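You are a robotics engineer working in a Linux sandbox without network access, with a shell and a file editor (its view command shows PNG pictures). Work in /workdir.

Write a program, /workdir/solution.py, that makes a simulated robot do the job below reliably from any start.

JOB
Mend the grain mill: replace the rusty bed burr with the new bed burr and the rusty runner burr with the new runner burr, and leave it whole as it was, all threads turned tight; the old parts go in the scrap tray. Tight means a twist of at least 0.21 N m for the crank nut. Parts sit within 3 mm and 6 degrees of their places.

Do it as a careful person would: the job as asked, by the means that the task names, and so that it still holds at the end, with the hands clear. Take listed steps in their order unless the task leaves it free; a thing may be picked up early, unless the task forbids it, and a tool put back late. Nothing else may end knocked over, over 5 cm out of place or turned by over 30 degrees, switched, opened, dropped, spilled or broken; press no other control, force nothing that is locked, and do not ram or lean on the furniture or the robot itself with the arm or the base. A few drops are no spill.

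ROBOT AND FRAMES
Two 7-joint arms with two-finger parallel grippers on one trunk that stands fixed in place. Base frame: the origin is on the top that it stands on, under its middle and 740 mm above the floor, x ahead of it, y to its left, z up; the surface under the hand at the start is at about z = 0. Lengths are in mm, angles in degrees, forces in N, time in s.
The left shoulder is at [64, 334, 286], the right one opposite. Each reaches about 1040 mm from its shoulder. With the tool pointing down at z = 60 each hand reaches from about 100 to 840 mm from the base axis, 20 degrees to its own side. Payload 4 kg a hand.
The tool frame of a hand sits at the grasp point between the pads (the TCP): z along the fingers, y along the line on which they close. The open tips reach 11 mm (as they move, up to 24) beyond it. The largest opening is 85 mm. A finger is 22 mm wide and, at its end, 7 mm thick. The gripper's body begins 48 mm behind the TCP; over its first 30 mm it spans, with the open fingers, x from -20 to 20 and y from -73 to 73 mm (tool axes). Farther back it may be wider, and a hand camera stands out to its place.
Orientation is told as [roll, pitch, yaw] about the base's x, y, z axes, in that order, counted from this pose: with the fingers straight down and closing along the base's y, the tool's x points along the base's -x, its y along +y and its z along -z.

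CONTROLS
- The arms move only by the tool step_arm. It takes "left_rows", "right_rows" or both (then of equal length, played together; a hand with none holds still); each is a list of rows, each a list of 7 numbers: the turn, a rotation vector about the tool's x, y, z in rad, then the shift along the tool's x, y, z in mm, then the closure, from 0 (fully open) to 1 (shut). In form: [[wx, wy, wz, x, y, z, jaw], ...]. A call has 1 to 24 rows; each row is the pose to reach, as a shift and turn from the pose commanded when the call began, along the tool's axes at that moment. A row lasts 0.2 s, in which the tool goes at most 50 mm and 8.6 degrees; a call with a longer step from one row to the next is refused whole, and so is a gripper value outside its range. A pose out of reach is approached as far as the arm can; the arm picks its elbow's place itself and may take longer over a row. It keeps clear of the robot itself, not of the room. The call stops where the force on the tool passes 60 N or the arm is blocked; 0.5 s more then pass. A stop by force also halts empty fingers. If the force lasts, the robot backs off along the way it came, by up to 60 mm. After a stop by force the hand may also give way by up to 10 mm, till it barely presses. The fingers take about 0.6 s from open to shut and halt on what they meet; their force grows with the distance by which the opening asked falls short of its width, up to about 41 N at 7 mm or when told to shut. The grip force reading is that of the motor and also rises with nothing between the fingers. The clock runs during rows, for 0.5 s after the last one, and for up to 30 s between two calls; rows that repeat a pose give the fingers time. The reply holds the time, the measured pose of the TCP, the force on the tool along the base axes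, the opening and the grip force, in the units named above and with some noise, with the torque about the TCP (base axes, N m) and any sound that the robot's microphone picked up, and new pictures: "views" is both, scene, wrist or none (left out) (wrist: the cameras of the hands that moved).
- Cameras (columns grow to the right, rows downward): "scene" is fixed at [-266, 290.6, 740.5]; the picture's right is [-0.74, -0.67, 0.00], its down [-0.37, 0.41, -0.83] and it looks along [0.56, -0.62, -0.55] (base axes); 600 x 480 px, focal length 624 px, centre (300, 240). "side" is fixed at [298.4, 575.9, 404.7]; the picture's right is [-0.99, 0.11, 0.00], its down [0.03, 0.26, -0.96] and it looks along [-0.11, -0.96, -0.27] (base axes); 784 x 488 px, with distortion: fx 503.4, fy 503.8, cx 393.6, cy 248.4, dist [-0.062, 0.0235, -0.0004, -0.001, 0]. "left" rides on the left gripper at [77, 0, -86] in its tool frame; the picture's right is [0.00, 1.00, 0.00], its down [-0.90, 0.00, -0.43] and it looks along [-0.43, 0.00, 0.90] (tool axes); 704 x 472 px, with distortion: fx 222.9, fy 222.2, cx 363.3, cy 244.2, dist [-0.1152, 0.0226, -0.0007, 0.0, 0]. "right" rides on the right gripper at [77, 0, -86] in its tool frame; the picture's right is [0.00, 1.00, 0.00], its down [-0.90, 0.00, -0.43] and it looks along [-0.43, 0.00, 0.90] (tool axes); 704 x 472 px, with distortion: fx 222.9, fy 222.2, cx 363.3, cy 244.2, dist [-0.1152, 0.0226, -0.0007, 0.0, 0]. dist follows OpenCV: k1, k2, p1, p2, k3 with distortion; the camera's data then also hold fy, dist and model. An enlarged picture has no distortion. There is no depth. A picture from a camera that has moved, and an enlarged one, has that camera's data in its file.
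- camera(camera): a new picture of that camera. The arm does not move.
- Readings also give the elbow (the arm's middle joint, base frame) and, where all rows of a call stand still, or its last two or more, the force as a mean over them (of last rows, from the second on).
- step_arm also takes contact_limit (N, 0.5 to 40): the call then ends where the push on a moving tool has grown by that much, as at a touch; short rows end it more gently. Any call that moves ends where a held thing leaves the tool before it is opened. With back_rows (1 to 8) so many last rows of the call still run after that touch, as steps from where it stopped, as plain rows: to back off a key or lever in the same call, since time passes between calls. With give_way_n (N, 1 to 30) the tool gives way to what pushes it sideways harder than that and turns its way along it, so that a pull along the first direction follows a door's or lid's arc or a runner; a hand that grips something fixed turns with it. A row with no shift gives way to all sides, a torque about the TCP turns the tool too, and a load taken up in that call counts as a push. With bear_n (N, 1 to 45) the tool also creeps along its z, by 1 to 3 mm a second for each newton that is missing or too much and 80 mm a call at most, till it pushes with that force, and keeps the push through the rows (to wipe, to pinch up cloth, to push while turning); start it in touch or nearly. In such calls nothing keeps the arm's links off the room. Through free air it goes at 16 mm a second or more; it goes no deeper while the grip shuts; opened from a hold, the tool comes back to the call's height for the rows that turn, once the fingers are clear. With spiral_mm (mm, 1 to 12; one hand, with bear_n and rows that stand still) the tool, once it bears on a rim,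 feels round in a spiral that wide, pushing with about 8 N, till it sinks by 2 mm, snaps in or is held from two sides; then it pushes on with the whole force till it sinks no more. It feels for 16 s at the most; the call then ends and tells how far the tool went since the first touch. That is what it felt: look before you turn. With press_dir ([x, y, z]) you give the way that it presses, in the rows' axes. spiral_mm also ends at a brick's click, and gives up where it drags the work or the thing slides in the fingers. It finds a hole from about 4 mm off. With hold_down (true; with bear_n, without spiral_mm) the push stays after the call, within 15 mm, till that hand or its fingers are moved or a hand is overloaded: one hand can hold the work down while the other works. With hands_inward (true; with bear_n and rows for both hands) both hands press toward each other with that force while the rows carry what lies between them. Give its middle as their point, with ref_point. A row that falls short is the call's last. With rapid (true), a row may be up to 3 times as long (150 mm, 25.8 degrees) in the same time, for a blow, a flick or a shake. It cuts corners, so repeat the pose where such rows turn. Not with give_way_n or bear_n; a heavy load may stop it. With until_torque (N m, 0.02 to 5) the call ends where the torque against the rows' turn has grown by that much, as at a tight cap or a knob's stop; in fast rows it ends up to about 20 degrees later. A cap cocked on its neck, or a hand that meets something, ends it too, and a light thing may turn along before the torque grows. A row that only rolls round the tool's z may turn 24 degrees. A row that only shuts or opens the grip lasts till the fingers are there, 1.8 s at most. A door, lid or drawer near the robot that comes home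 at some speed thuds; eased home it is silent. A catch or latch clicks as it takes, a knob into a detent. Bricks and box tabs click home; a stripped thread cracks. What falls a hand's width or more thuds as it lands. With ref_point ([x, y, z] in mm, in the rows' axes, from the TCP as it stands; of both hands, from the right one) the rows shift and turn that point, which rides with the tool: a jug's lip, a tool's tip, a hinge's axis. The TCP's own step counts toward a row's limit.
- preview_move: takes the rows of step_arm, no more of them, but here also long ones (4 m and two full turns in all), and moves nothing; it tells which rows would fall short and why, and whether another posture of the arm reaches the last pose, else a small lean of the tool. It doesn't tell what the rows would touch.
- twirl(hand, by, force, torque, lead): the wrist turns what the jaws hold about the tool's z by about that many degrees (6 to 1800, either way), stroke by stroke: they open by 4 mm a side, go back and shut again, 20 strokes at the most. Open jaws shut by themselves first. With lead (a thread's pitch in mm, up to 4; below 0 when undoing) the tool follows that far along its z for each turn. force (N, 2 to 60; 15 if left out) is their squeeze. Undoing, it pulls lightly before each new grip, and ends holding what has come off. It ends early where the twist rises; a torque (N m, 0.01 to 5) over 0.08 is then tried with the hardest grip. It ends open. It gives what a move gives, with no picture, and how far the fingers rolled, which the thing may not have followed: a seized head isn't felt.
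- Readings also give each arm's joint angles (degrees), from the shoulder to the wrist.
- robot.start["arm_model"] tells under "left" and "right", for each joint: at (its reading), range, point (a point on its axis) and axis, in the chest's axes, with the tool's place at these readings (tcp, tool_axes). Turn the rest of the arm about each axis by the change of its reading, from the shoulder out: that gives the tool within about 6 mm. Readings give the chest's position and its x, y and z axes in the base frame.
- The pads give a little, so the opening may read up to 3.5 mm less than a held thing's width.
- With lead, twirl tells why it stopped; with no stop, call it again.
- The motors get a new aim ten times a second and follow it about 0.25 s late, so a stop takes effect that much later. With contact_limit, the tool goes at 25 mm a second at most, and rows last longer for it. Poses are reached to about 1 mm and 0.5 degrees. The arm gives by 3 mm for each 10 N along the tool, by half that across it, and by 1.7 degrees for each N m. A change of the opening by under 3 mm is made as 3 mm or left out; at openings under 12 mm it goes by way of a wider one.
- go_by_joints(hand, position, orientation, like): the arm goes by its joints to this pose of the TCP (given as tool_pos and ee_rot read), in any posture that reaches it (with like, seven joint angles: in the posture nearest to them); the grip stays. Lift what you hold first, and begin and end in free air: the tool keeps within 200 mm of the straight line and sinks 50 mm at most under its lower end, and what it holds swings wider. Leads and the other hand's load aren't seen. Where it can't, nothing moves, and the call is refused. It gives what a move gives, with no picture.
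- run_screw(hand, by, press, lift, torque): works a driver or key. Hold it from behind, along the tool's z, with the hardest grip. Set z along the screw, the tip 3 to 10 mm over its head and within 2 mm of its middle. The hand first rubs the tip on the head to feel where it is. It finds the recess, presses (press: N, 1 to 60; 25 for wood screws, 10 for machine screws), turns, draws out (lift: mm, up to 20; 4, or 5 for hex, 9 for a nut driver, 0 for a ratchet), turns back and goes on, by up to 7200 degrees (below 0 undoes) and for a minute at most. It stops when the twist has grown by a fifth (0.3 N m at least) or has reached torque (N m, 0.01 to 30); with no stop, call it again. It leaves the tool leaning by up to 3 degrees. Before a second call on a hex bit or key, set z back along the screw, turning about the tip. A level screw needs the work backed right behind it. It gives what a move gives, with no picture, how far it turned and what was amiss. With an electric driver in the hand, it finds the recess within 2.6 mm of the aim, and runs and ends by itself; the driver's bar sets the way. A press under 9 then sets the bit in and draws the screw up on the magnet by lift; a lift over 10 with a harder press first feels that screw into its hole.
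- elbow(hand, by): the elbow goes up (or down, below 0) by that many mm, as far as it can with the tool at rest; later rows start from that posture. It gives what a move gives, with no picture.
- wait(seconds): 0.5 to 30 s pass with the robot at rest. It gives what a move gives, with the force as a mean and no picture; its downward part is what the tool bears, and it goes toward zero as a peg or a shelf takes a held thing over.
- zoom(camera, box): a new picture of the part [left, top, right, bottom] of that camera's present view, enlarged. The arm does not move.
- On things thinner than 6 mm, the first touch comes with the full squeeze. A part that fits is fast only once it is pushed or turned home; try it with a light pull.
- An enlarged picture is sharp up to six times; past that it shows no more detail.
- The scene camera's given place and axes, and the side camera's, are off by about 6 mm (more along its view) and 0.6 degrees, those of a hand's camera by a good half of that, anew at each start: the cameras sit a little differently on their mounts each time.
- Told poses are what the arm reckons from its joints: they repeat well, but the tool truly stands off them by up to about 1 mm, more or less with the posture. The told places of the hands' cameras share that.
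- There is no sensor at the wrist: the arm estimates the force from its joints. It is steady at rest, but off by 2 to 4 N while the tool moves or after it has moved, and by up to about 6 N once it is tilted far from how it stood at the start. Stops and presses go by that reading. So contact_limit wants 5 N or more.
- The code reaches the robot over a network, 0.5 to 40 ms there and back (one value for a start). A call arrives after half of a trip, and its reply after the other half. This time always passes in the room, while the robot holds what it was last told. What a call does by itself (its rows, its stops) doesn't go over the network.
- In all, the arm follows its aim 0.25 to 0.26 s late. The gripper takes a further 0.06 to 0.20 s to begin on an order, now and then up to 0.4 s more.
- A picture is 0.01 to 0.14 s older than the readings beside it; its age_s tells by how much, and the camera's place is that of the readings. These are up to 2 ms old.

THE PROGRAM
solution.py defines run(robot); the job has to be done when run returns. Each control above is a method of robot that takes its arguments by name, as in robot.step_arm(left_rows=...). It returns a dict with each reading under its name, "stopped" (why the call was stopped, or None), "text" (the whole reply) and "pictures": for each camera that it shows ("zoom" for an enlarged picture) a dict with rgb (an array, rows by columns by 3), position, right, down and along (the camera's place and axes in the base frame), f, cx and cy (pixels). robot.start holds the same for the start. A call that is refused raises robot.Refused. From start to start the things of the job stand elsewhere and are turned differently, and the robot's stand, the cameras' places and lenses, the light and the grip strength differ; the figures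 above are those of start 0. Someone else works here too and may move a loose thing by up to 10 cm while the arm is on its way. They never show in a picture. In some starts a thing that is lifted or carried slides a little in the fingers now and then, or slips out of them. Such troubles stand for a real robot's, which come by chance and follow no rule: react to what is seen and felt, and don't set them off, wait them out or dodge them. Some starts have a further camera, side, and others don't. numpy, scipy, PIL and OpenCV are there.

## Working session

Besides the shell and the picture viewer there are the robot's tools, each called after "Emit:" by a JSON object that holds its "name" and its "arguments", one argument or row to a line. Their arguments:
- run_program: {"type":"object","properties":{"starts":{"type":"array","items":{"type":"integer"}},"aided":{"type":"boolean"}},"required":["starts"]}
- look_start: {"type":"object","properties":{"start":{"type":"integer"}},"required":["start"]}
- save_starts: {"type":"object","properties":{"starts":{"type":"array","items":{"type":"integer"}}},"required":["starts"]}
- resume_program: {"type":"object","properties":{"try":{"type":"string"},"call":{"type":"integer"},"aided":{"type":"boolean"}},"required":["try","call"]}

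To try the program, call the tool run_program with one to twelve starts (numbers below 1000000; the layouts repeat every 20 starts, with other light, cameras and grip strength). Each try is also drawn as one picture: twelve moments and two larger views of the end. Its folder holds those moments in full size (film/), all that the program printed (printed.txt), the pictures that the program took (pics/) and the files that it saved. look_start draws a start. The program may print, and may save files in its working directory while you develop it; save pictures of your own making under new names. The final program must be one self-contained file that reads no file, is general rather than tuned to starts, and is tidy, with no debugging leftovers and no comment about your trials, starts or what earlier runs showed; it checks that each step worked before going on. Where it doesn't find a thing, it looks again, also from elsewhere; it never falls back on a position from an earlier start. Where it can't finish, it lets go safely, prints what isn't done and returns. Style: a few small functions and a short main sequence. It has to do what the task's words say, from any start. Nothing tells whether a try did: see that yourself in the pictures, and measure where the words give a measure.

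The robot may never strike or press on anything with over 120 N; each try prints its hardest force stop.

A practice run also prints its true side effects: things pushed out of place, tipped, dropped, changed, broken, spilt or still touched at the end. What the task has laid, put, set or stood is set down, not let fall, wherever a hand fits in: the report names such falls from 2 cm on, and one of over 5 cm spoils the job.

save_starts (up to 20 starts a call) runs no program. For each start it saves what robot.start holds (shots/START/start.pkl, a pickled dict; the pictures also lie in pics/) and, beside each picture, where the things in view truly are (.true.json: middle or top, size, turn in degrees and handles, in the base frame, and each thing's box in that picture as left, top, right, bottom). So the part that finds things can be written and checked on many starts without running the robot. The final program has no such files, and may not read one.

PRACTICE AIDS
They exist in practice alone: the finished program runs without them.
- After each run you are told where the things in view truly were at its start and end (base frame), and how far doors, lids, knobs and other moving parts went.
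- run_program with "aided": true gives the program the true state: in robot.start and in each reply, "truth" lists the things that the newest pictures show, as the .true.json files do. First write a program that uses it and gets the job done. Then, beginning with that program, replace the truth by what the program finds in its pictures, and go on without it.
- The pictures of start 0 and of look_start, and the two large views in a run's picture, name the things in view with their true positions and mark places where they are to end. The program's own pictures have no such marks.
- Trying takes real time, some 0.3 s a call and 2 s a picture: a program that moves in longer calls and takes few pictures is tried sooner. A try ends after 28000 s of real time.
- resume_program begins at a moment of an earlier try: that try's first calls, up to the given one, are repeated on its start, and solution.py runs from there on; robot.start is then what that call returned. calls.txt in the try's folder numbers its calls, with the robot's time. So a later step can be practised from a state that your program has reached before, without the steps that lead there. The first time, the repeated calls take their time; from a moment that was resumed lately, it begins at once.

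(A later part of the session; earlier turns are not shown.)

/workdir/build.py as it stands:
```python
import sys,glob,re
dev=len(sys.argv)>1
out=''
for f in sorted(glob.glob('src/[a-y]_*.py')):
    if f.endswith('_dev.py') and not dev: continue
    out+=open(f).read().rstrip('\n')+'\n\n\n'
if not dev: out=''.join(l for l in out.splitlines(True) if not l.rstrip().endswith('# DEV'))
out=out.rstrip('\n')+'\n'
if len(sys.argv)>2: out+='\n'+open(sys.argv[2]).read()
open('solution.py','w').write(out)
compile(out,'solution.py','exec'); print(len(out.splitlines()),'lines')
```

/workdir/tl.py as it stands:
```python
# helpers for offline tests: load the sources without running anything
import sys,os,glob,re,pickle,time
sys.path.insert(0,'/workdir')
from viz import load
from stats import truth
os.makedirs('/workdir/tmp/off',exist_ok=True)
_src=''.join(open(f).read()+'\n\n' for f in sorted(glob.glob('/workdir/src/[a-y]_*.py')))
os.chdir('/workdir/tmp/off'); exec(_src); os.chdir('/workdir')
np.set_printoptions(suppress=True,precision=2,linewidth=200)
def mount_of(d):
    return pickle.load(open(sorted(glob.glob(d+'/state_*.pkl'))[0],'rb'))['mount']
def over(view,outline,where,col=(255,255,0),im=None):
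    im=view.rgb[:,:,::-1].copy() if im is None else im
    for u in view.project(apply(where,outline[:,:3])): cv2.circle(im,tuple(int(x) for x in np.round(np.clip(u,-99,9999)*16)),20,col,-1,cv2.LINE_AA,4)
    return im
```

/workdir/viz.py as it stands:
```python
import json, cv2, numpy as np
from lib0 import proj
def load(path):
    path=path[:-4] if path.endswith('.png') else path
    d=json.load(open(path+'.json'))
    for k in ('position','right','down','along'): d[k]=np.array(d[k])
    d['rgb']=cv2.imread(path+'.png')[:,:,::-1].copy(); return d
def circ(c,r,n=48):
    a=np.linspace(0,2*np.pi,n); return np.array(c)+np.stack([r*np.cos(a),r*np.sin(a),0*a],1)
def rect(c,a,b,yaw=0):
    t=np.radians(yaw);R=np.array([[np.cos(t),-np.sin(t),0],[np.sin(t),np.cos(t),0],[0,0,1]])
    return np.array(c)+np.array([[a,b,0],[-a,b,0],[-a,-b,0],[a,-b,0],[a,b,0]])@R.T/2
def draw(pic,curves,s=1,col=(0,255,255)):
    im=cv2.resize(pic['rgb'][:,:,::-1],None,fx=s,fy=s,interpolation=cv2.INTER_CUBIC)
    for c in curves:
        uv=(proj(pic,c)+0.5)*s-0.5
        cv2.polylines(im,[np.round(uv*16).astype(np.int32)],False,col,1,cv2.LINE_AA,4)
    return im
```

```bash
cd /workdir; for i in 1 2 3; do python3 t_mockdrop.py 15 >/dev/null; grep -B14 -m1 "MISHAP the crank is out" tmp/mock/log15.txt | cut -c1-160; grep -A0 "PG crank (" tmp/mock/log15.txt | grep l90 | head -5;  done
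```

```text
FOUND crank err 0.0 lean err 0.0 {'centre': array([418.91856624, 224.37313739,  15.        ]), 'tilt': np.float64(90.0), 'yaw': np.float64(-134.69476337412138)}
PG crank (462.0 239.5 15.0 y-134.7 l90.0) 30 9 29 0 0.0
PG crank (462.0 239.5 15.0 y-134.7 l90.0) 30 9 29 0 0.0
PG crank (462.0 239.5 15.0 y-134.7 l90.0) 22 972 29 0 0.0
PG crank (462.0 239.5 15.0 y-134.7 l90.0) 30 9 19 0 0.0
PG crank (462.0 239.5 15.0 y-134.7 l90.0) 30 9 19 0 0.0
PG crank (462.0 239.5 15.0 y-134.7 l90.0) 22 972 19 0 0.0
travel room 20 reach 3 via []
PG crank (462.0 239.5 15.0 y-134.7 l90.0) 30 9 15 0 0.0
PG crank (462.0 239.5 15.0 y-134.7 l90.0) 30 9 15 0 0.0
PG crank (462.0 239.5 15.0 y-134.7 l90.0) 22 972 15 0 0.0
PG crank (462.0 239.5 15.0 y-134.7 l90.0) 30 9 6 0 0.0
PG crank (462.0 239.5 15.0 y-134.7 l90.0) 30 9 6 0 0.0
PG crank (462.0 239.5 15.0 y-134.7 l90.0) 22 972 6 0 0.0
MISHAP the crank is out of reach
PG crank (462.0 239.5 15.0 y-134.7 l90.0) 30 9 29 0 0.0
PG crank (462.0 239.5 15.0 y-134.7 l90.0) 30 9 29 0 0.0
PG crank (462.0 239.5 15.0 y-134.7 l90.0) 22 972 29 0 0.0
PG crank (462.0 239.5 15.0 y-134.7 l90.0) 30 9 19 0 0.0
PG crank (462.0 239.5 15.0 y-134.7 l90.0) 30 9 19 0 0.0
PG crank (469.3 247.7 15.0 y35.6 l90.0) 30 9 29 0 0.0
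PG crank (469.3 247.7 15.0 y35.6 l90.0) 30 9 29 0 0.0
PG crank (469.3 247.7 15.0 y35.6 l90.0) 22 972 29 36 0.0
PG crank (459.5 255.6 15.0 y-132.2 l90.0) 30 9 29 0 0.0
PG crank (459.5 255.6 15.0 y-132.2 l90.0) 30 9 29 0 0.0
PG crank (459.5 255.6 15.0 y-132.2 l90.0) 22 972 29 3 0.0
PG crank (459.5 255.6 15.0 y-132.2 l90.0) 30 9 21 0 0.0
PG crank (459.5 255.6 15.0 y-132.2 l90.0) 30 9 21 0 0.0
```

```bash
cd /workdir; python3 build.py dev tmp/h_drop.py; rm -rf tmp/src_v3; cp -r src tmp/src_v3
```

```text
1558 lines
```

Emit:
{"name": "run_program", "arguments": {
  "starts": [101,103,104,105,106,108,109,111,112,115,117,119],
  "aided": true
}}

```text
start 101: the program ran to its end; ended at 1006 s after 542 calls; force stops 0; side effects: none; picture: runs/013_start101/film.png
truly, at the start (base frame, mm): new bed burr middle [157.0, 74.0, 6.0], turned 161.0 degrees; new runner burr middle [339.0, 32.0, 34.0], turned 152.0 degrees; mill hopper middle [290.0, -130.0, 120.0], turned -90.0 degrees; mill crank middle [290.0, -171.0, 182.0], turned -90.0 degrees; crank nut middle [290.0, -130.0, 181.0], turned -90.0 degrees; rusty runner burr middle [290.0, -130.0, 138.0], turned -90.0 degrees; scrap tray top [330.0, -420.0, 4.0], turned -90.0 degrees
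truly, at the end (base frame, mm): new bed burr middle [157.0, 74.0, 6.0], turned 161.0 degrees; new runner burr middle [388.0, 142.0, 19.0], turned -160.0 degrees; mill hopper middle [290.0, -130.0, 120.0], turned -90.0 degrees; mill crank middle [290.0, -171.0, 182.0], turned -90.0 degrees; crank nut middle [290.0, -130.0, 181.0], turned -90.0 degrees; rusty runner burr middle [290.0, -130.0, 138.0], turned -90.0 degrees; scrap tray top [330.0, -420.0, 4.0], turned -90.0 degrees; stoneware mug middle [420.0, 330.0, 46.0], turned 166.0 degrees; votive candle middle [423.0, 149.0, 20.0], turned 99.0 degrees
the new runner burr slipped in the fingers
the camera cannot be brought there
the left arm was held up on its way
the camera cannot be brought there
FAILED tumble new runner burr the time is up

start 103: the program ran to its end; ended at 1008 s after 592 calls; force stops 0; side effects: mill nut on the floor; mill runner old was dropped, not set down; mill hopper was dropped, not set down; mill nut was dropped, not set down; mill crank was dropped, not set down; mill bed old was dropped, not set down; picture: runs/013_start103/film.png
truly, at the start (base frame, mm): new bed burr middle [152.0, 208.0, 6.0], turned -58.0 degrees; new runner burr middle [320.0, 261.0, 34.0], turned 21.0 degrees; mill hopper middle [340.0, 70.0, 120.0], turned -90.0 degrees; mill crank middle [340.0, 29.0, 182.0], turned -90.0 degrees; crank nut middle [340.0, 70.0, 181.0], turned -90.0 degrees; rusty runner burr middle [340.0, 70.0, 138.0], turned -90.0 degrees; scrap tray top [380.0, -220.0, 4.0], turned -90.0 degrees; mill leaflet middle [579.0, -13.0, 133.0], turned -86.0 degrees; scrap tray middle [380.0, -220.0, 11.0], turned -90.0 degrees
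truly, at the end (base frame, mm): new bed burr middle [340.0, 70.0, 98.0], turned 0.0 degrees; new runner burr middle [340.0, 70.0, 138.0], turned -95.0 degrees; mill hopper middle [409.0, 332.0, 39.0], turned -174.0 degrees; mill crank middle [170.0, -11.0, 20.0], turned -125.0 degrees; crank nut middle [-554.0, -1564.0, -732.0], turned -104.0 degrees; rusty bed burr middle [393.0, -205.0, 10.0], turned -120.0 degrees; rusty runner burr middle [448.0, -39.0, 20.0], turned -34.0 degrees; scrap tray top [381.0, -227.0, 4.0], turned -90.0 degrees; scrap tray middle [381.0, -227.0, 11.0], turned -90.0 degrees
the crank nut slipped in the fingers
FAILED take_off crank nut lost crank nut
the crank slipped in the fingers
ok take_off crank 291.7
the hopper slipped in the fingers
the left arm was held up on its way
the hopper cannot be brought to its place
the hopper cannot be brought to its place
the hopper cannot be brought to its place
the hopper cannot be brought to its place
the hopper cannot be brought to its place
FAILED take_off hopper it keeps going wrong
the rusty runner burr slipped in the fingers
the rusty runner burr is out of reach
the rusty runner burr is out of reach
the rusty runner burr is out of reach
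the rusty runner burr is out of reach
the rusty runner burr is out of reach
the rusty runner burr is out of reach
FAILED scrap rusty runner burr it keeps going wrong
the rusty bed burr slipped in the fingers
ok scrap rusty bed burr 593.6
the new bed burr slipped in the fingers
ok mount new bed burr 710.8
ok mount new runner burr 741.6
the hopper is out of reach
the hopper is out of reach
the hopper is out of reach
the hopper is out of reach
the hopper is out of reach
FAILED mount hopper the time is up

start 104: the program ran to its end; ended at 733 s after 437 calls; force stops 0; side effects: none; picture: runs/013_start104/film.png
truly, at the start (base frame, mm): new bed burr middle [9.0, -130.0, 6.0], turned 57.0 degrees; new runner burr middle [237.0, 37.0, 34.0], turned 92.0 degrees; mill hopper middle [190.0, -130.0, 120.0], turned -90.0 degrees; mill crank middle [190.0, -171.0, 182.0], turned -90.0 degrees; crank nut middle [190.0, -130.0, 181.0], turned -90.0 degrees; rusty runner burr middle [190.0, -130.0, 138.0], turned -90.0 degrees; scrap tray top [230.0, -420.0, 4.0], turned -90.0 degrees; mill leaflet middle [469.0, -257.0, 133.0], turned -88.0 degrees
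truly, at the end (base frame, mm): new runner burr middle [190.0, -130.0, 138.0], turned 90.0 degrees; mill hopper middle [190.0, -131.0, 120.0], turned -82.0 degrees; mill crank middle [189.0, -170.0, 182.0], turned -91.0 degrees; crank nut middle [190.0, -130.0, 181.0], turned -151.0 degrees; rusty bed burr middle [231.0, -381.0, 10.0], turned -90.0 degrees; rusty runner burr middle [228.0, -450.0, 38.0], turned -62.0 degrees; scrap tray top [230.0, -420.0, 4.0], turned -90.0 degrees; mill leaflet middle [469.0, -257.0, 133.0], turned -88.0 degrees; scrap tray middle [230.0, -420.0, 11.0], turned -90.0 degrees; votive candle middle [320.0, 150.0, 20.0], turned 101.0 degrees
ok take_off crank nut 185.1
ok take_off crank 210.6
ok take_off hopper 236.5
ok scrap rusty runner burr 264.6
ok scrap rusty bed burr 293.7
the new bed burr slipped in the fingers
ok mount new bed burr 377.4
the new runner burr slipped in the fingers
ok mount new runner burr 449.9
the hopper slipped in the fingers
the hopper is not where it was
ok mount hopper 558.9
ok mount crank 589.3
ok fasten crank nut 733.4

start 105: the program ran to its end; ended at 847 s after 481 calls; force stops 0; side effects: mill runner old was dropped, not set down; mill crank was dropped, not set down; mill hopper was dropped, not set down; picture: runs/013_start105/film.png
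truly, at the start (base frame, mm): new bed burr middle [214.0, -25.0, 6.0], turned -20.0 degrees; new runner burr middle [33.0, -121.0, 34.0], turned 72.0 degrees; mill hopper middle [190.0, -180.0, 120.0], turned -90.0 degrees; mill crank middle [190.0, -221.0, 182.0], turned -90.0 degrees; crank nut middle [190.0, -180.0, 181.0], turned -90.0 degrees; rusty runner burr middle [190.0, -180.0, 138.0], turned -90.0 degrees; scrap tray top [230.0, -470.0, 4.0], turned -90.0 degrees; mill leaflet middle [479.0, -185.0, 133.0], turned -92.0 degrees; votive candle middle [320.0, 100.0, 20.0], turned 101.0 degrees; scrap tray middle [230.0, -470.0, 11.0], turned -90.0 degrees
truly, at the end (base frame, mm): new bed burr middle [190.0, -180.0, 98.0], turned -91.0 degrees; new runner burr middle [190.0, -179.0, 138.0], turned 88.0 degrees; mill hopper middle [190.0, -180.0, 120.0], turned -85.0 degrees; mill crank middle [188.0, -220.0, 182.0], turned -93.0 degrees; crank nut middle [190.0, -180.0, 181.0], turned -158.0 degrees; rusty bed burr middle [237.0, -431.0, 10.0], turned -87.0 degrees; rusty runner burr middle [236.0, -519.0, 38.0], turned -64.0 degrees; scrap tray top [232.0, -484.0, 4.0], turned -91.0 degrees; mill leaflet middle [480.0, -185.0, 133.0], turned -92.0 degrees; votive candle middle [320.0, 100.0, 20.0], turned 101.0 degrees; scrap tray middle [232.0, -484.0, 11.0], turned -91.0 degrees
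ok take_off crank nut 180.0
the crank slipped in the fingers
the crank is not where it was put
ok take_off crank 323.4
ok take_off hopper 347.8
the rusty runner burr slipped in the fingers
ok scrap rusty runner burr 429.3
ok scrap rusty bed burr 458.3
the new bed burr slipped in the fingers
ok mount new bed burr 566.3
ok mount new runner burr 596.6
the hopper slipped in the fingers
ok mount hopper 664.2
ok mount crank 698.4
ok fasten crank nut 847.3

start 106: the program ran to its end; ended at 1006 s after 507 calls; force stops 0; side effects: none; picture: runs/013_start106/film.png
truly, at the start (base frame, mm): new bed burr middle [43.0, -205.0, 6.0], turned -35.0 degrees; new runner burr middle [234.0, -192.0, 34.0], turned -39.0 degrees; mill hopper middle [140.0, -80.0, 120.0], turned -90.0 degrees; mill crank middle [140.0, -121.0, 182.0], turned -90.0 degrees; crank nut middle [140.0, -80.0, 181.0], turned -90.0 degrees; rusty runner burr middle [140.0, -80.0, 138.0], turned -90.0 degrees; scrap tray top [180.0, -370.0, 4.0], turned -90.0 degrees; mill leaflet middle [426.0, -17.0, 133.0], turned -88.0 degrees; scrap tray middle [180.0, -370.0, 11.0], turned -90.0 degrees
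truly, at the end (base frame, mm): 
ok near_by new bed burr 106.1
the new bed burr slipped in the fingers
FAILED tumble new bed burr lost new bed burr
fetched first
the new runner burr slipped in the fingers
the camera cannot be brought there
the camera cannot be brought there
the camera cannot be brought there
FAILED tumble new runner burr the time is up

start 108: the program ran to its end; ended at 1002 s after 541 calls; force stops 0; side effects: none; picture: runs/013_start108/film.png
truly, at the start (base frame, mm): new bed burr middle [69.0, 142.0, 6.0], turned 174.0 degrees; new runner burr middle [262.0, 114.0, 34.0], turned 20.0 degrees; mill hopper middle [140.0, -30.0, 120.0], turned -90.0 degrees; mill crank middle [140.0, -71.0, 182.0], turned -90.0 degrees; crank nut middle [140.0, -30.0, 181.0], turned -90.0 degrees; rusty runner burr middle [140.0, -30.0, 138.0], turned -90.0 degrees; scrap tray top [180.0, -320.0, 4.0], turned -90.0 degrees; mill leaflet middle [425.0, -139.0, 133.0], turned -88.0 degrees; scrap tray middle [180.0, -320.0, 11.0], turned -90.0 degrees
truly, at the end (base frame, mm): new bed burr middle [499.0, 371.0, 6.0], turned 101.0 degrees; new runner burr middle [453.0, 181.0, 19.0], turned 20.0 degrees; mill hopper middle [140.0, -30.0, 120.0], turned -90.0 degrees; mill crank middle [140.0, -71.0, 182.0], turned -89.0 degrees; crank nut middle [290.0, 129.0, 8.0], turned -136.0 degrees; rusty runner burr middle [140.0, -30.0, 138.0], turned -90.0 degrees; scrap tray top [180.0, -320.0, 4.0], turned -90.0 degrees; stoneware mug middle [270.0, 430.0, 46.0], turned 166.0 degrees
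the new bed burr is not where it was
ok near_by new bed burr 154.3
the new runner burr slipped in the fingers
the left arm was held up on its way
FAILED tumble new runner burr lost new runner burr
ok take_off crank nut 943.9
fetched first
fetched first
FAILED tumble crank nut the time is up

start 109: the program ran to its end; ended at 1019 s after 560 calls; force stops 0; side effects: mill hopper was dropped, not set down; mill bed old was dropped, not set down; mill runner was dropped, not set down; picture: runs/013_start109/film.png
truly, at the start (base frame, mm): new bed burr middle [156.0, 249.0, 6.0], turned 57.0 degrees; new runner burr middle [292.0, 77.0, 34.0], turned 176.0 degrees; mill hopper middle [240.0, -80.0, 120.0], turned -90.0 degrees; mill crank middle [240.0, -121.0, 182.0], turned -90.0 degrees; crank nut middle [240.0, -80.0, 181.0], turned -90.0 degrees; rusty runner burr middle [240.0, -80.0, 138.0], turned -90.0 degrees; scrap tray top [280.0, -370.0, 4.0], turned -90.0 degrees; mill leaflet middle [462.0, -72.0, 133.0], turned -90.0 degrees; scrap tray middle [280.0, -370.0, 11.0], turned -90.0 degrees
truly, at the end (base frame, mm): new bed burr middle [240.0, -80.0, 98.0], turned 179.0 degrees; new runner burr middle [258.0, 39.0, 19.0], turned -161.0 degrees; mill hopper middle [184.0, 40.0, 39.0], turned -120.0 degrees; mill crank middle [531.0, 274.0, 20.0], turned -20.0 degrees; crank nut middle [80.0, -141.0, 8.0], turned 143.0 degrees; rusty bed burr middle [283.0, -328.0, 10.0], turned -87.0 degrees; rusty runner burr middle [283.0, -400.0, 38.0], turned -57.0 degrees; scrap tray top [280.0, -370.0, 4.0], turned -90.0 degrees; stoneware mug middle [370.0, 380.0, 46.0], turned 166.0 degrees; votive candle middle [370.0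, 200.0, 20.0], turned 101.0 degrees
ok take_off crank nut 185.9
ok take_off crank 215.1
the hopper slipped in the fingers
ok take_off hopper 254.7
ok scrap rusty runner burr 290.8
the rusty bed burr slipped in the fingers
ok scrap rusty bed burr 408.9
the new bed burr slipped in the fingers
the new bed burr does not go on
ok mount new bed burr 631.3
the new runner burr is not where it was
the new runner burr slipped in the fingers
FAILED mount new runner burr the time is up

start 111: the program ran to its end; ended at 397 s after 206 calls; force stops 0; side effects: none; picture: runs/013_start111/film.png
truly, at the start (base frame, mm): new bed burr middle [163.0, 293.0, 6.0], turned -118.0 degrees; new runner burr middle [409.0, 211.0, 34.0], turned 39.0 degrees; mill hopper middle [340.0, 70.0, 120.0], turned -90.0 degrees; mill crank middle [340.0, 29.0, 182.0], turned -90.0 degrees; crank nut middle [340.0, 70.0, 181.0], turned -90.0 degrees; rusty runner burr middle [340.0, 70.0, 138.0], turned -90.0 degrees; scrap tray top [380.0, -220.0, 4.0], turned -90.0 degrees; scrap tray middle [380.0, -220.0, 11.0], turned -90.0 degrees; mill leaflet middle [607.0, -46.0, 133.0], turned -99.0 degrees
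truly, at the end (base frame, mm): 
ok near_by new bed burr 91.3
the new bed burr slipped in the fingers
ok tumble new bed burr 138.9
ok take_off crank nut 278.7
ok take_off crank 304.4
the crank slipped in the fingers
FAILED tumble crank lost crank

start 112: the program ran to its end; ended at 803 s after 480 calls; force stops 0; side effects: votive was pushed out of place; picture: runs/013_start112/film.png
truly, at the start (base frame, mm): new bed burr middle [154.0, 90.0, 6.0], turned 110.0 degrees; new runner burr middle [373.0, 27.0, 34.0], turned 127.0 degrees; mill hopper middle [290.0, -130.0, 120.0], turned -90.0 degrees; mill crank middle [290.0, -171.0, 182.0], turned -90.0 degrees; crank nut middle [290.0, -130.0, 181.0], turned -90.0 degrees; rusty runner burr middle [290.0, -130.0, 138.0], turned -90.0 degrees; scrap tray top [330.0, -420.0, 4.0], turned -90.0 degrees; mill leaflet middle [557.0, -136.0, 133.0], turned -82.0 degrees; votive candle middle [420.0, 150.0, 20.0], turned 101.0 degrees; scrap tray middle [330.0, -420.0, 11.0], turned -90.0 degrees
truly, at the end (base frame, mm): new bed burr middle [290.0, -130.0, 98.0], turned -179.0 degrees; new runner burr middle [290.0, -130.0, 138.0], turned 90.0 degrees; mill hopper middle [291.0, -130.0, 120.0], turned -179.0 degrees; mill crank middle [290.0, -171.0, 182.0], turned -90.0 degrees; crank nut middle [290.0, -130.0, 181.0], turned -49.0 degrees; rusty bed burr middle [332.0, -364.0, 10.0], turned -121.0 degrees; rusty runner burr middle [333.0, -451.0, 38.0], turned -94.0 degrees; scrap tray top [330.0, -420.0, 4.0], turned -90.0 degrees; mill leaflet middle [557.0, -136.0, 133.0], turned -82.0 degrees; scrap tray middle [330.0, -420.0, 11.0], turned -90.0 degrees; votive candle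 middle [448.0, 153.0, 20.0], turned 64.0 degrees
ok take_off crank nut 185.8
ok take_off crank 208.3
ok take_off hopper 230.5
ok scrap rusty runner burr 255.9
ok scrap rusty bed burr 284.3
ok mount new bed burr 316.9
ok mount new runner burr 347.4
the hopper slipped in the fingers
the hopper slipped in the fingers
ok mount hopper 487.5
the crank is not where it was
the crank slipped in the fingers
ok mount crank 601.9
the crank nut slipped in the fingers
ok fasten crank nut 803.1

start 115: the program ran to its end; ended at 797 s after 464 calls; force stops 0; side effects: none; picture: runs/013_start115/film.png
truly, at the start (base frame, mm): new bed burr middle [238.0, 116.0, 6.0], turned 53.0 degrees; new runner burr middle [157.0, 26.0, 34.0], turned -99.0 degrees; mill hopper middle [240.0, -130.0, 120.0], turned -90.0 degrees; mill crank middle [240.0, -171.0, 182.0], turned -90.0 degrees; crank nut middle [240.0, -130.0, 181.0], turned -90.0 degrees; rusty runner burr middle [240.0, -130.0, 138.0], turned -90.0 degrees; scrap tray top [280.0, -420.0, 4.0], turned -90.0 degrees; mill leaflet middle [481.0, -212.0, 133.0], turned -86.0 degrees; scrap tray middle [280.0, -420.0, 11.0], turned -90.0 degrees; votive candle middle [370.0, 150.0, 20.0], turned 101.0 degrees
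truly, at the end (base frame, mm): new bed burr middle [238.0, 116.0, 6.0], turned 53.0 degrees; new runner burr middle [157.0, 26.0, 34.0], turned -99.0 degrees; mill hopper middle [73.0, -174.0, 39.0], turned -167.0 degrees; mill crank middle [468.0, 190.0, 20.0], turned 67.0 degrees; crank nut middle [474.0, 95.0, 8.0], turned -77.0 degrees; rusty bed burr middle [240.0, -130.0, 98.0], turned -90.0 degrees; rusty runner burr middle [239.0, -130.0, 138.0], turned -89.0 degrees; scrap tray top [280.0, -420.0, 4.0], turned -90.0 degrees; scrap tray middle [280.0, -420.0, 11.0], turned -90.0 degrees; mill leaflet middle [481.0, -212.0, 133.0], turned -86.0 degrees; votive candle middle [366.0, 147.0, 20.0], turned 97.0 degrees
ok take_off crank nut 191.4
the crank nut slipped in the fingers
the crank nut slipped in the fingers
ok tumble crank nut 282.5
the crank slipped in the fingers
the crank cannot be brought to its place
the crank cannot be brought to its place
the crank cannot be brought to its place
the crank cannot be brought to its place
the crank cannot be brought to its place
the crank cannot be brought to its place
FAILED take_off crank it keeps going wrong
the crank could not be gripped
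the crank slipped in the fingers
ok tumble crank 699.0
ok take_off hopper 722.8
the hopper slipped in the fingers
ok tumble hopper 796.6

start 117: the program ran to its end; ended at 505 s after 275 calls; force stops 0; side effects: mill nut on the floor; mill runner old was dropped, not set down; mill bed old was dropped, not set down; mill nut was dropped, not set down; mill hopper was dropped, not set down; mill crank was dropped, not set down; picture: runs/013_start117/film.png
truly, at the start (base frame, mm): new bed burr middle [207.0, 81.0, 6.0], turned -47.0 degrees; new runner burr middle [103.0, -22.0, 34.0], turned 38.0 degrees; mill hopper middle [240.0, -130.0, 120.0], turned -90.0 degrees; mill crank middle [240.0, -171.0, 182.0], turned -90.0 degrees; crank nut middle [240.0, -130.0, 181.0], turned -90.0 degrees; rusty runner burr middle [240.0, -130.0, 138.0], turned -90.0 degrees; scrap tray top [280.0, -420.0, 4.0], turned -90.0 degrees; mill leaflet middle [525.0, -231.0, 133.0], turned -94.0 degrees; votive candle middle [370.0, 150.0, 20.0], turned 101.0 degrees
truly, at the end (base frame, mm): 
the crank nut slipped in the fingers
FAILED take_off crank nut lost crank nut
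the crank slipped in the fingers
FAILED take_off crank lost crank
the hopper slipped in the fingers
ok take_off hopper 364.1
the rusty runner burr slipped in the fingers
ok scrap rusty runner burr 407.7
the rusty bed burr cannot be brought to its place
the rusty bed burr slipped in the fingers
FAILED scrap rusty bed burr lost rusty bed burr

start 119: the program ran to its end; ended at 437 s after 252 calls; force stops 0; side effects: none; picture: runs/013_start119/film.png
truly, at the start (base frame, mm): new bed burr middle [282.0, 278.0, 6.0], turned -164.0 degrees; new runner burr middle [215.0, 111.0, 34.0], turned 46.0 degrees; mill hopper middle [340.0, -30.0, 120.0], turned -90.0 degrees; mill crank middle [340.0, -71.0, 182.0], turned -90.0 degrees; crank nut middle [340.0, -30.0, 181.0], turned -90.0 degrees; rusty runner burr middle [340.0, -30.0, 138.0], turned -90.0 degrees; scrap tray top [380.0, -320.0, 4.0], turned -90.0 degrees; scrap tray middle [380.0, -320.0, 11.0], turned -90.0 degrees; mill leaflet middle [605.0, -64.0, 133.0], turned -98.0 degrees
truly, at the end (base frame, mm): new bed burr middle [340.0, -30.0, 98.0], turned -179.0 degrees; new runner burr middle [129.0, 161.0, 19.0], turned 69.0 degrees; mill hopper middle [200.0, -170.0, 39.0], turned -141.0 degrees; mill crank middle [356.0, 158.0, 20.0], turned -81.0 degrees; crank nut middle [171.0, -82.0, 8.0], turned -142.0 degrees; rusty runner burr middle [384.0, -349.0, 38.0], turned -155.0 degrees; scrap tray top [380.0, -320.0, 4.0], turned -90.0 degrees; votive candle middle [470.0, 250.0, 20.0], turned 101.0 degrees; stoneware mug middle [470.0, 430.0, 46.0], turned 166.0 degrees
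ok take_off crank nut 188.3
ok take_off crank 211.7
ok take_off hopper 236.3
ok scrap rusty runner burr 262.4
ok scrap rusty bed burr 291.3
the new bed burr slipped in the fingers
ok mount new bed burr 371.0
the new runner burr slipped in the fingers
FAILED mount new runner burr lost new runner burr
```

```bash
cd /workdir; for d in runs/013_start*; do echo == $d; grep -E "^(DROP|TUMBLE|FOUND|WRONG|SEARCH|FLIPPED|FAILED)" $d/log.txt | sed "s/'name': '[a-z ]*', //; s/'size': [^]]*], //; s/, 'foot_top_z.*//" | cut -c1-170; done
```

```text
== runs/013_start101
TUMBLE new runner burr (270.9 82.6 51.7 y-80.2 l74.5)
SEARCH the time is up
WRONG new runner burr True (271.0 82.9 52.9 y-80.6 l74.8) {'centre': [388.0, 142.0, 19.0], 'yaw': -160.0, 'tilt': 112
FAILED tumble new runner burr the time is up
== runs/013_start103
DROP crank nut row 4
WRONG crank nut False (481.0 484.1 13.6 y12.8 l72.0) {'centre': [-554.0, -1564.0, -732.0], 'yaw': -104.0, 'tilt': 0
FAILED take_off crank nut lost crank nut
DROP crank row 10
FOUND crank err 2.4 lean err 0.0 {'centre': [169.0, -8.0, 20.0], 'yaw': -128.0, 'tilt': 0
DROP hopper row 9
FOUND hopper err 1.9 lean err 0.2 {'centre': [86.0, -46.0, 37.0], 'yaw': -121.0, 'tilt': 93
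FAILED take_off hopper it keeps going wrong
DROP rusty runner burr row 3
FOUND rusty runner burr err 2.8 lean err 0.7 {'centre': [448.0, -39.0, 20.0], 'yaw': -34.0, 'tilt': 109
FAILED scrap rusty runner burr it keeps going wrong
DROP rusty bed burr row 5
FOUND rusty bed burr err 2.1 lean err 0.0 {'centre': [346.0, -41.0, 6.0], 'yaw': 51.0, 'tilt': 180
FOUND new bed burr err 1.6 lean err 0.0 {'centre': [173.0, 143.0, 6.0], 'yaw': -48.0, 'tilt': 0
FAILED mount hopper the time is up
== runs/013_start104
DROP new bed burr row 3
FOUND new bed burr err 1.1 lean err 0.0 {'centre': [11.0, -133.0, 6.0], 'yaw': 59.0, 'tilt': 0
DROP new runner burr row 4
FOUND new runner burr err 1.8 lean err 0.0 {'centre': [222.0, -21.0, 34.0], 'yaw': 88.0, 'tilt': 0
DROP hopper row 1
FOUND hopper err 1.8 lean err 0.0 {'centre': [428.0, 183.0, 39.0], 'yaw': -10.0, 'tilt': 0
FOUND hopper err 2.3 lean err 0.0 {'centre': [350.0, 221.0, 39.0], 'yaw': -12.0, 'tilt': 0
== runs/013_start105
DROP crank row 10
FOUND crank err 2.9 lean err 2.4 {'centre': [387.0, 19.0, 20.0], 'yaw': -104.0, 'tilt': 60
FOUND crank err 2.4 lean err 1.5 {'centre': [525.0, 259.0, 15.0], 'yaw': -67.0, 'tilt': 82
DROP rusty runner burr row 5
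FOUND rusty runner burr err 3.0 lean err 0.0 {'centre': [196.0, -310.0, 34.0], 'yaw': -108.0, 'tilt': 0
FOUND new bed burr err 4.4 lean err 0.0 {'centre': [213.0, -25.0, 6.0], 'yaw': -20.0, 'tilt': 0
DROP hopper row 10
FOUND hopper err 2.7 lean err 0.0 {'centre': [199.0, -44.0, 39.0], 'yaw': -71.0, 'tilt': 0
== runs/013_start106
TUMBLE new bed burr (468.8 375.7 67.1 y149.0 l109.7)
WRONG new bed burr False (468.4 407.4 0.0 y-150.1 l0.0) {'centre': [500.0, 341.0, 6.0], 'yaw': 101.0, 'tilt': 0
FAILED tumble new bed burr lost new bed burr
TUMBLE new runner burr (213.8 154.9 53.7 y19.5 l94.9)
SEARCH the time is up
WRONG new runner burr True (213.7 155.3 54.6 y19.7 l95.2) {'centre': [234.0, -192.0, 34.0], 'yaw': -39.0, 'tilt': 0
FAILED tumble new runner burr the time is up
== runs/013_start108
FOUND new bed burr err 1.4 lean err 0.0 {'centre': [145.0, 98.0, 6.0], 'yaw': 173.0, 'tilt': 0
TUMBLE new runner burr (357.8 182.9 52.4 y115.0 l75.1)
SEARCH the new runner burr was not found
WRONG new runner burr True (357.6 183.0 53.3 y114.9 l75.2) {'centre': [453.0, 181.0, 19.0], 'yaw': 20.0, 'tilt': 112
FAILED tumble new runner burr lost new runner burr
FAILED tumble crank nut the time is up
== runs/013_start109
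DROP hopper row 8
FOUND hopper err 0.9 lean err 0.0 {'centre': [184.0, 40.0, 39.0], 'yaw': -120.0, 'tilt': 0
DROP rusty bed burr row 9
FOUND rusty bed burr err 1.0 lean err 0.0 {'centre': [286.0, -221.0, 6.0], 'yaw': -89.0, 'tilt': 0
FOUND new bed burr err 1.4 lean err 0.0 {'centre': [624.0, 374.0, 6.0], 'yaw': 168.0, 'tilt': 0
FOUND new runner burr err 1.8 lean err 0.0 {'centre': [243.0, 129.0, 34.0], 'yaw': 168.0, 'tilt': 0
DROP new runner burr row 5
SEARCH the time is up
WRONG new runner burr True (251.5 60.0 162.4 y-96.4 l0.2) {'centre': [258.0, 39.0, 19.0], 'yaw': -161.0, 'tilt': 112
FAILED mount new runner burr the time is up
== runs/013_start111
TUMBLE new bed burr (617.8 255.1 71.1 y-168.9 l110.2)
FOUND new bed burr err 7.2 lean err 0.0 {'centre': [620.0, 278.0, 6.0], 'yaw': -30.0, 'tilt': 0
TUMBLE crank (354.6 397.8 119.9 y-77.8 l94.8)
WRONG crank False (407.7 291.2 16.7 y104.1 l99.4) {'centre': [340.0, 29.0, 182.0], 'yaw': -90.0, 'tilt': 0
FAILED tumble crank lost crank
== runs/013_start112
DROP hopper row 7
FOUND hopper err 1.8 lean err 0.9 {'centre': [257.0, 191.0, 37.0], 'yaw': -146.0, 'tilt': 103
FOUND hopper err 2.1 lean err 0.0 {'centre': [536.0, 187.0, 39.0], 'yaw': -70.0, 'tilt': 0
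FOUND crank err 4.2 lean err 0.9 {'centre': [241.0, 13.0, 15.0], 'yaw': -39.0, 'tilt': 82
DROP crank row 4
FOUND crank err 1.8 lean err 0.0 {'centre': [235.0, 22.0, 20.0], 'yaw': -120.0, 'tilt': 0
DROP crank nut row 10
FOUND crank nut err 1.2 lean err 0.0 {'centre': [192.0, -132.0, 8.0], 'yaw': -142.0, 'tilt': 0
== runs/013_start115
TUMBLE crank nut (487.4 102.6 69.6 y-174.0 l109.9)
FOUND crank nut err 1.0 lean err 2.7 {'centre': [488.0, 103.0, 15.0], 'yaw': -21.0, 'tilt': 90
FOUND crank nut err 1.9 lean err 0.0 {'centre': [474.0, 95.0, 8.0], 'yaw': -77.0, 'tilt': 0
WRONG crank False (273.7 -69.3 16.9 y178.0 l100.5) {'centre': [561.0, 116.0, 55.0], 'yaw': -60.0, 'tilt': 82
FOUND with help crank err 7.0 lean err 0.7
FAILED take_off crank it keeps going wrong
FOUND crank err 1.4 lean err 0.0 {'centre': [562.0, 345.0, 20.0], 'yaw': -78.0, 'tilt': 0
TUMBLE crank (411.5 184.2 115.4 y-13.1 l74.8)
FOUND crank err 3.7 lean err 6.5 {'centre': [383.0, 197.0, 15.0], 'yaw': -2.0, 'tilt': 82
TUMBLE hopper (259.0 287.9 62.0 y-11.0 l74.9)
FOUND hopper err 2.1 lean err 2.3 {'centre': [309.0, 254.0, 37.0], 'yaw': -168.0, 'tilt': 93
== runs/013_start117
DROP crank nut row 9
WRONG crank nut False (379.4 282.2 13.1 y-175.6 l66.2) {'centre': [-416.0, -1779.0, -732.0], 'yaw': 109.0, 'tilt': 0
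FAILED take_off crank nut lost crank nut
DROP crank row 7
WRONG crank False (408.2 -57.4 5.0 y-88.2 l19.7) {'centre': [410.0, -97.0, 8.0], 'yaw': -89.0, 'tilt': 163
FAILED take_off crank lost crank
DROP hopper row 9
FOUND hopper err 2.2 lean err 0.0 {'centre': [282.0, 100.0, 39.0], 'yaw': -73.0, 'tilt': 0
DROP rusty runner burr row 11
FOUND rusty runner burr err 1.1 lean err 0.0 {'centre': [307.0, -390.0, 38.0], 'yaw': -10.0, 'tilt': 0
DROP rusty bed burr row 4
WRONG rusty bed burr False (376.7 -113.5 0.0 y-16.7 l0.0) {'centre': [240.0, -130.0, 98.0], 'yaw': -90.0, 'tilt': 0
FAILED scrap rusty bed burr lost rusty bed burr
== runs/013_start119
DROP new bed burr row 10
FOUND new bed burr err 1.7 lean err 0.0 {'centre': [422.0, 244.0, 6.0], 'yaw': -123.0, 'tilt': 0
DROP new runner burr row 0
WRONG new runner burr False (-12.8 -39.3 23.4 y5.6 l53.8) {'centre': [129.0, 161.0, 19.0], 'yaw': 69.0, 'tilt': 112
FAILED mount new runner burr lost new runner burr
```

```bash
cd /workdir; for s in 119 108 109 101; do echo == $s; grep -E "^(likely|examined|MISHAP|DROP|TUMBLE)" runs/013_start$s/log.txt | sed "s/{'name.*//" | cut -c1-150 | tail -22 | head -18; done
```

```text
== 119
DROP new bed burr row 10
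MISHAP the new bed burr slipped in the fingers
likely new bed burr 0.89 [450. 252.  11.] TRUE (422.0 244.0 0.0 y-123 l0)
examined new bed burr 0.64 [450. 252.  11.] (422.4 245.6 -0.6 y146.7 l1.0) middle [422. 246.   5.] 
DROP new runner burr row 0
MISHAP the new runner burr slipped in the fingers
likely new runner burr 0.59 [-18. -48.  11.] TRUE (129.0 161.0 -15.0 y69 l112)
examined new runner burr 0.38 [-18. -48.  11.] (-12.8 -39.3 26.0 y5.6 l53.8) middle [-11. -12.  46.] 
examined new runner burr 0.21 [132. 161.  19.] (157.6 151.4 29.6 y123.1 l104.5) middle [127. 163.  21.] 
== 108
likely new runner burr 0.72 [-78. 655.  11.] TRUE (453.0 181.0 -15.0 y20 l112)
examined new runner burr 0.06 [-78. 655.  11.] (-89.9 638.4 38.6 y-141.8 l74.6) middle [-89. 671.  48.] 
likely new runner burr 0.78 [ 218. -252.   11.] TRUE (453.0 181.0 -15.0 y20 l112)
examined new runner burr 0.23 [ 218. -252.   11.] (200.9 -249.6 22.6 y-11.2 l62.0) middle [ 171. -250.   39.] 
likely new runner burr 0.77 [ 98. 648.  11.] TRUE (453.0 181.0 -15.0 y20 l112)
examined new runner burr 0.06 [ 98. 648.  11.] (89.8 645.7 33.0 y-105.2 l77.0) middle [ 89. 679.  41.] 
likely new runner burr 0.76 [-78. -78.  11.] TRUE (453.0 181.0 -15.0 y20 l112)
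examined new runner burr 0.08 [-78. -78.  11.] (-63.2 -76.7 32.2 y-58.2 l110.9) middle [-31. -77.  20.] 
likely new runner burr 0.74 [-78. 625.  11.] TRUE (453.0 181.0 -15.0 y20 l112)
examined new runner burr 0.05 [-78. 625.  11.] (-67.4 637.6 28.2 y-22.6 l75.7) middle [-67. 671.  37.] 
likely new runner burr 0.79 [-72. 112.  11.] TRUE (453.0 181.0 -15.0 y20 l112)
examined new runner burr 0.05 [-72. 112.  11.] (-77.5 116.3 28.3 y94.7 l83.9) middle [-44. 116.  32.] 
likely new runner burr 0.77 [532. 655.  11.] TRUE (453.0 181.0 -15.0 y20 l112)
examined new runner burr 0.05 [532. 655.  11.] (535.7 642.9 23.9 y-23.7 l75.0) middle [535. 610.  33.] 
likely new runner burr 0.96 [ 330. -648.   11.] TRUE (453.0 181.0 -15.0 y20 l112)
examined new runner burr 0.11 [ 330. -648.   11.] (357.6 -645.0 20.8 y39.7 l45.9) middle [ 358. -669.   44.] 
likely new runner burr 0.80 [170. -85.  92.] TRUE (453.0 181.0 -15.0 y20 l112)
examined new runner burr 0.13 [170. -85.  92.] (130.2 -97.4 100.1 y-24.2 l89.9) middle [ 116. -128.  100.] 
== 109
examined new runner burr 0.10 [385. 215.  11.] (369.4 199.2 8.9 y101.4 l16.3) middle [379. 202.  42.] 
likely new runner burr 0.58 [250.  42.  11.] TRUE (258.0 39.0 -15.0 y-161 l112)
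examined new runner burr 0.16 [250.  42.  11.] (248.5 65.8 27.6 y45.9 l100.0) middle [261.  35.  22.] 
likely new runner burr 0.72 [ 295. -662.   11.] TRUE (258.0 39.0 -15.0 y-161 l112)
examined new runner burr 0.08 [ 295. -662.   11.] (286.7 -668.1 40.9 y-6.0 l121.0) middle [ 287. -639.   23.] 
likely new runner burr 0.71 [ 238. -302.   11.] TRUE (258.0 39.0 -15.0 y-161 l112)
examined new runner burr 0.16 [ 238. -302.   11.] (246.5 -297.7 11.2 y174.7 l17.8) middle [ 255. -292.   44.] 
likely new runner burr 0.75 [-70. -82.  11.] TRUE (258.0 39.0 -15.0 y-161 l112)
examined new runner burr 0.06 [-70. -82.  11.] (-55.0 -73.2 25.6 y8.3 l70.3) middle [-37. -47.  37.] 
likely new runner burr 0.72 [ 52. 655.  11.] TRUE (258.0 39.0 -15.0 y-161 l112)
examined new runner burr 0.05 [ 52. 655.  11.] (42.5 640.0 34.6 y-30.7 l57.2) middle [ 43. 669.  53.] 
likely new runner burr 0.74 [ 232. -660.   11.] TRUE (258.0 39.0 -15.0 y-161 l112)
examined new runner burr 0.09 [ 232. -660.   11.] (241.2 -665.2 44.2 y-6.0 l121.7) middle [ 241. -636.   26.] 
likely new runner burr 0.72 [-78. 535.  11.] TRUE (258.0 39.0 -15.0 y-161 l112)
examined new runner burr 0.05 [-78. 535.  11.] (-62.8 538.8 25.0 y178.7 l77.5) middle [-63. 506.  32.] 
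likely new runner burr 0.74 [ 240. -360.   11.] TRUE (258.0 39.0 -15.0 y-161 l112)
examined new runner burr 0.23 [ 240. -360.   11.] (217.0 -357.7 30.4 y-95.1 l99.7) middle [ 251. -357.   25.] 
likely new runner burr 0.74 [ 322. -428.   11.] TRUE (258.0 39.0 -15.0 y-161 l112)
== 101
examined new runner burr 0.07 [-78. -72.  11.] (-63.4 -64.5 31.2 y176.5 l62.5) middle [-63. -34.  47.] 
likely new runner burr 0.77 [-80. 248.  11.] TRUE (388.0 142.0 -15.0 y-160 l112)
examined new runner burr 0.03 [-80. 248.  11.] (-78.9 239.9 35.5 y-87.0 l104.1) middle [-112.  240.   27.] 
likely new runner burr 0.71 [ 365. -480.   11.] TRUE (388.0 142.0 -15.0 y-160 l112)
MISHAP the camera cannot be brought there
likely new runner burr 0.78 [402. 142.  11.] TRUE (388.0 142.0 -15.0 y-160 l112)
examined new runner burr 0.21 [402. 142.  11.] (386.7 132.9 28.2 y114.8 l90.1) middle [418. 147.  28.] 
likely new runner burr 0.65 [435. 148.  11.] TRUE (388.0 142.0 -15.0 y-160 l112)
examined new runner burr 0.12 [435. 148.  11.] (425.1 143.8 17.9 y42.6 l39.4) middle [405. 153.  44.] 
likely new runner burr 0.75 [ 362. -130.  171.] TRUE (388.0 142.0 -15.0 y-160 l112)
examined new runner burr 0.10 [ 362. -130.  171.] (370.2 -119.4 203.0 y-90.0 l89.8) middle [ 404. -119.  203.] 
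likely new runner burr 0.68 [-80. -75.  11.] TRUE (388.0 142.0 -15.0 y-160 l112)
examined new runner burr 0.06 [-80. -75.  11.] (-74.3 -66.4 36.5 y-130.1 l61.7) middle [-73. -36.  53.] 
likely new runner burr 0.84 [ 395. -148.   11.] TRUE (388.0 142.0 -15.0 y-160 l112)
examined new runner burr 0.05 [ 395. -148.   11.] (384.3 -152.1 24.8 y-45.4 l62.6) middle [ 354. -152.   40.] 
likely new runner burr 0.81 [ 290. -235.   11.] TRUE (388.0 142.0 -15.0 y-160 l112)
examined new runner burr 0.06 [ 290. -235.   11.] (290.4 -224.9 35.4 y-156.9 l78.4) middle [ 291. -192.   42.] 
likely new runner burr 0.79 [  52. -658.   11.] TRUE (388.0 142.0 -15.0 y-160 l112)
```

```bash
cd /workdir; cat > t_elist.py <<'E'
# list the examine records, with the true thing nearest to the point
from tl import *
TN=lambda n:{"hopper":"mill hopper","crank":"mill crank"}.get(n,n)
out=[]
for f in sorted(glob.glob('runs/%s_start*/e[0-9]*.pkl'%sys.argv[1])):
    E=pickle.load(open(f,'rb')); t=E['truth'].get(TN(E['name'])); d=np.linalg.norm(E['point']-t['centre']) if t else 999
    out.append((f,E['name'],E['score'],d,t and t['tilt']))
    if d<75 or E['score']>.2: print(f[14:-4],E['name'],'%.2f'%E['score'],'d %.0f'%d,'tilt',t and t['tilt'],len(E['pictures']),[p['rgb'].shape[:2] for p in E['pictures']][:1])
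pickle.dump(out,open('tmp/elist%s.pkl'%sys.argv[1],'wb')); print(len(out))
E
python3 t_elist.py 013; du -sh runs/013*| tail -3
```

```text
101/e058 new runner burr 0.18 d 19 tilt 112 3 [(474, 704)]
101/e067 new runner burr 0.12 d 48 tilt 112 3 [(474, 704)]
101/e212 new runner burr 0.18 d 15 tilt 112 3 [(474, 704)]
101/e258 new runner burr 0.20 d 17 tilt 112 3 [(474, 704)]
101/e284 new runner burr 0.14 d 42 tilt 112 3 [(474, 704)]
101/e294 new runner burr 0.23 d 568 tilt 112 3 [(474, 704)]
101/e350 new runner burr 0.14 d 48 tilt 112 3 [(474, 704)]
101/e439 new runner burr 0.21 d 17 tilt 112 3 [(474, 704)]
101/e448 new runner burr 0.12 d 48 tilt 112 3 [(474, 704)]
103/e128 crank nut 0.40 d 2415 tilt 0 3 [(474, 704)]
103/e158 crank 0.56 d 42 tilt 0 3 [(474, 704)]
103/e187 hopper 0.43 d 20 tilt 93 3 [(474, 704)]
103/e245 rusty runner burr 0.31 d 21 tilt 109 3 [(474, 704)]
103/e280 rusty bed burr 0.46 d 5 tilt 180 3 [(474, 704)]
103/e353 new bed burr 0.60 d 6 tilt 0 3 [(474, 704)]
104/e191 new bed burr 0.60 d 5 tilt 0 3 [(474, 704)]
104/e241 new runner burr 0.43 d 23 tilt 0 3 [(474, 704)]
104/e289 hopper 0.45 d 5 tilt 0 3 [(474, 704)]
104/e319 hopper 0.46 d 5 tilt 0 3 [(474, 704)]
105/e118 crank 0.47 d 47 tilt 60 3 [(474, 704)]
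105/e153 crank 0.44 d 44 tilt 82 3 [(474, 704)]
105/e221 rusty runner burr 0.36 d 23 tilt 0 3 [(474, 704)]
105/e290 new bed burr 0.44 d 5 tilt 0 3 [(474, 704)]
105/e362 hopper 0.38 d 11 tilt 0 3 [(474, 704)]
106/e078 new bed burr 0.60 d 74 tilt 0 3 [(474, 704)]
106/e088 new bed burr 0.04 d 5 tilt 0 3 [(474, 704)]
106/e265 new runner burr 0.21 d 642 tilt 0 3 [(474, 704)]
108/e059 new bed burr 0.58 d 6 tilt 0 3 [(474, 704)]
108/e114 new runner burr 0.19 d 8 tilt 112 3 [(474, 704)]
108/e261 new runner burr 0.10 d 8 tilt 112 3 [(474, 704)]
108/e317 new runner burr 0.23 d 493 tilt 112 3 [(474, 704)]
108/e432 new runner burr 0.17 d 4 tilt 112 3 [(474, 704)]
109/e138 hopper 0.47 d 7 tilt 0 3 [(474, 704)]
109/e186 rusty bed burr 0.53 d 5 tilt 0 3 [(474, 704)]
109/e276 new bed burr 0.66 d 5 tilt 0 3 [(474, 704)]
109/e373 new runner burr 0.42 d 24 tilt 0 3 [(474, 704)]
109/e412 new runner burr 0.16 d 12 tilt 112 3 [(474, 704)]
109/e532 new runner burr 0.23 d 399 tilt 112 3 [(474, 704)]
111/e077 new bed burr 0.65 d 7 tilt 0 3 [(474, 704)]
111/e194 crank 0.46 d 320 tilt 0 3 [(474, 704)]
111/e204 crank 0.36 d 46 tilt 0 3 [(474, 704)]
112/e231 hopper 0.40 d 10 tilt 103 3 [(474, 704)]
112/e279 hopper 0.48 d 6 tilt 0 3 [(474, 704)]
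112/e321 crank 0.41 d 42 tilt 82 3 [(474, 704)]
112/e351 crank 0.51 d 42 tilt 0 3 [(474, 704)]
112/e402 crank nut 0.38 d 5 tilt 0 3 [(474, 704)]
115/e123 crank nut 0.32 d 4 tilt 90 3 [(474, 704)]
115/e152 crank nut 0.45 d 5 tilt 0 3 [(474, 704)]
115/e181 crank 0.31 d 313 tilt 82 3 [(474, 704)]
115/e190 crank 0.29 d 33 tilt 82 3 [(474, 704)]
115/e306 crank 0.50 d 37 tilt 0 3 [(474, 704)]
115/e339 crank 0.39 d 42 tilt 82 3 [(474, 704)]
115/e443 hopper 0.40 d 10 tilt 93 3 [(474, 704)]
117/e124 crank nut 0.35 d 2332 tilt 0 3 [(474, 704)]
117/e154 crank 0.48 d 40 tilt 163 3 [(474, 704)]
117/e164 crank 0.50 d 47 tilt 163 3 [(474, 704)]
117/e194 hopper 0.49 d 6 tilt 0 3 [(474, 704)]
117/e223 rusty runner burr 0.49 d 27 tilt 0 3 [(474, 704)]
117/e264 rusty bed burr 0.55 d 144 tilt 0 3 [(474, 704)]
117/e273 rusty bed burr 0.04 d 7 tilt 0 3 [(474, 704)]
119/e189 new bed burr 0.64 d 30 tilt 0 3 [(474, 704)]
119/e241 new runner burr 0.38 d 255 tilt 112 3 [(474, 704)]
119/e250 new runner burr 0.21 d 3 tilt 112 3 [(474, 704)]
139
88M	runs/013_start115
82M	runs/013_start117
53M	runs/013_start119
```

```bash
cd /workdir; R=runs/013_start; python3 - <<'E'
import cv2,numpy as np
fs=['119/e250','108/e114','109/e412','101/e058','103/e245','119/e241']
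ims=[cv2.imread('runs/013_start%s.jpg'%f) for f in fs]
cv2.imwrite('tmp/m.png',np.vstack([cv2.resize(i,None,fx=.8,fy=.8,interpolation=cv2.INTER_AREA) for i in ims]))
E
```

```text
(no output)
```

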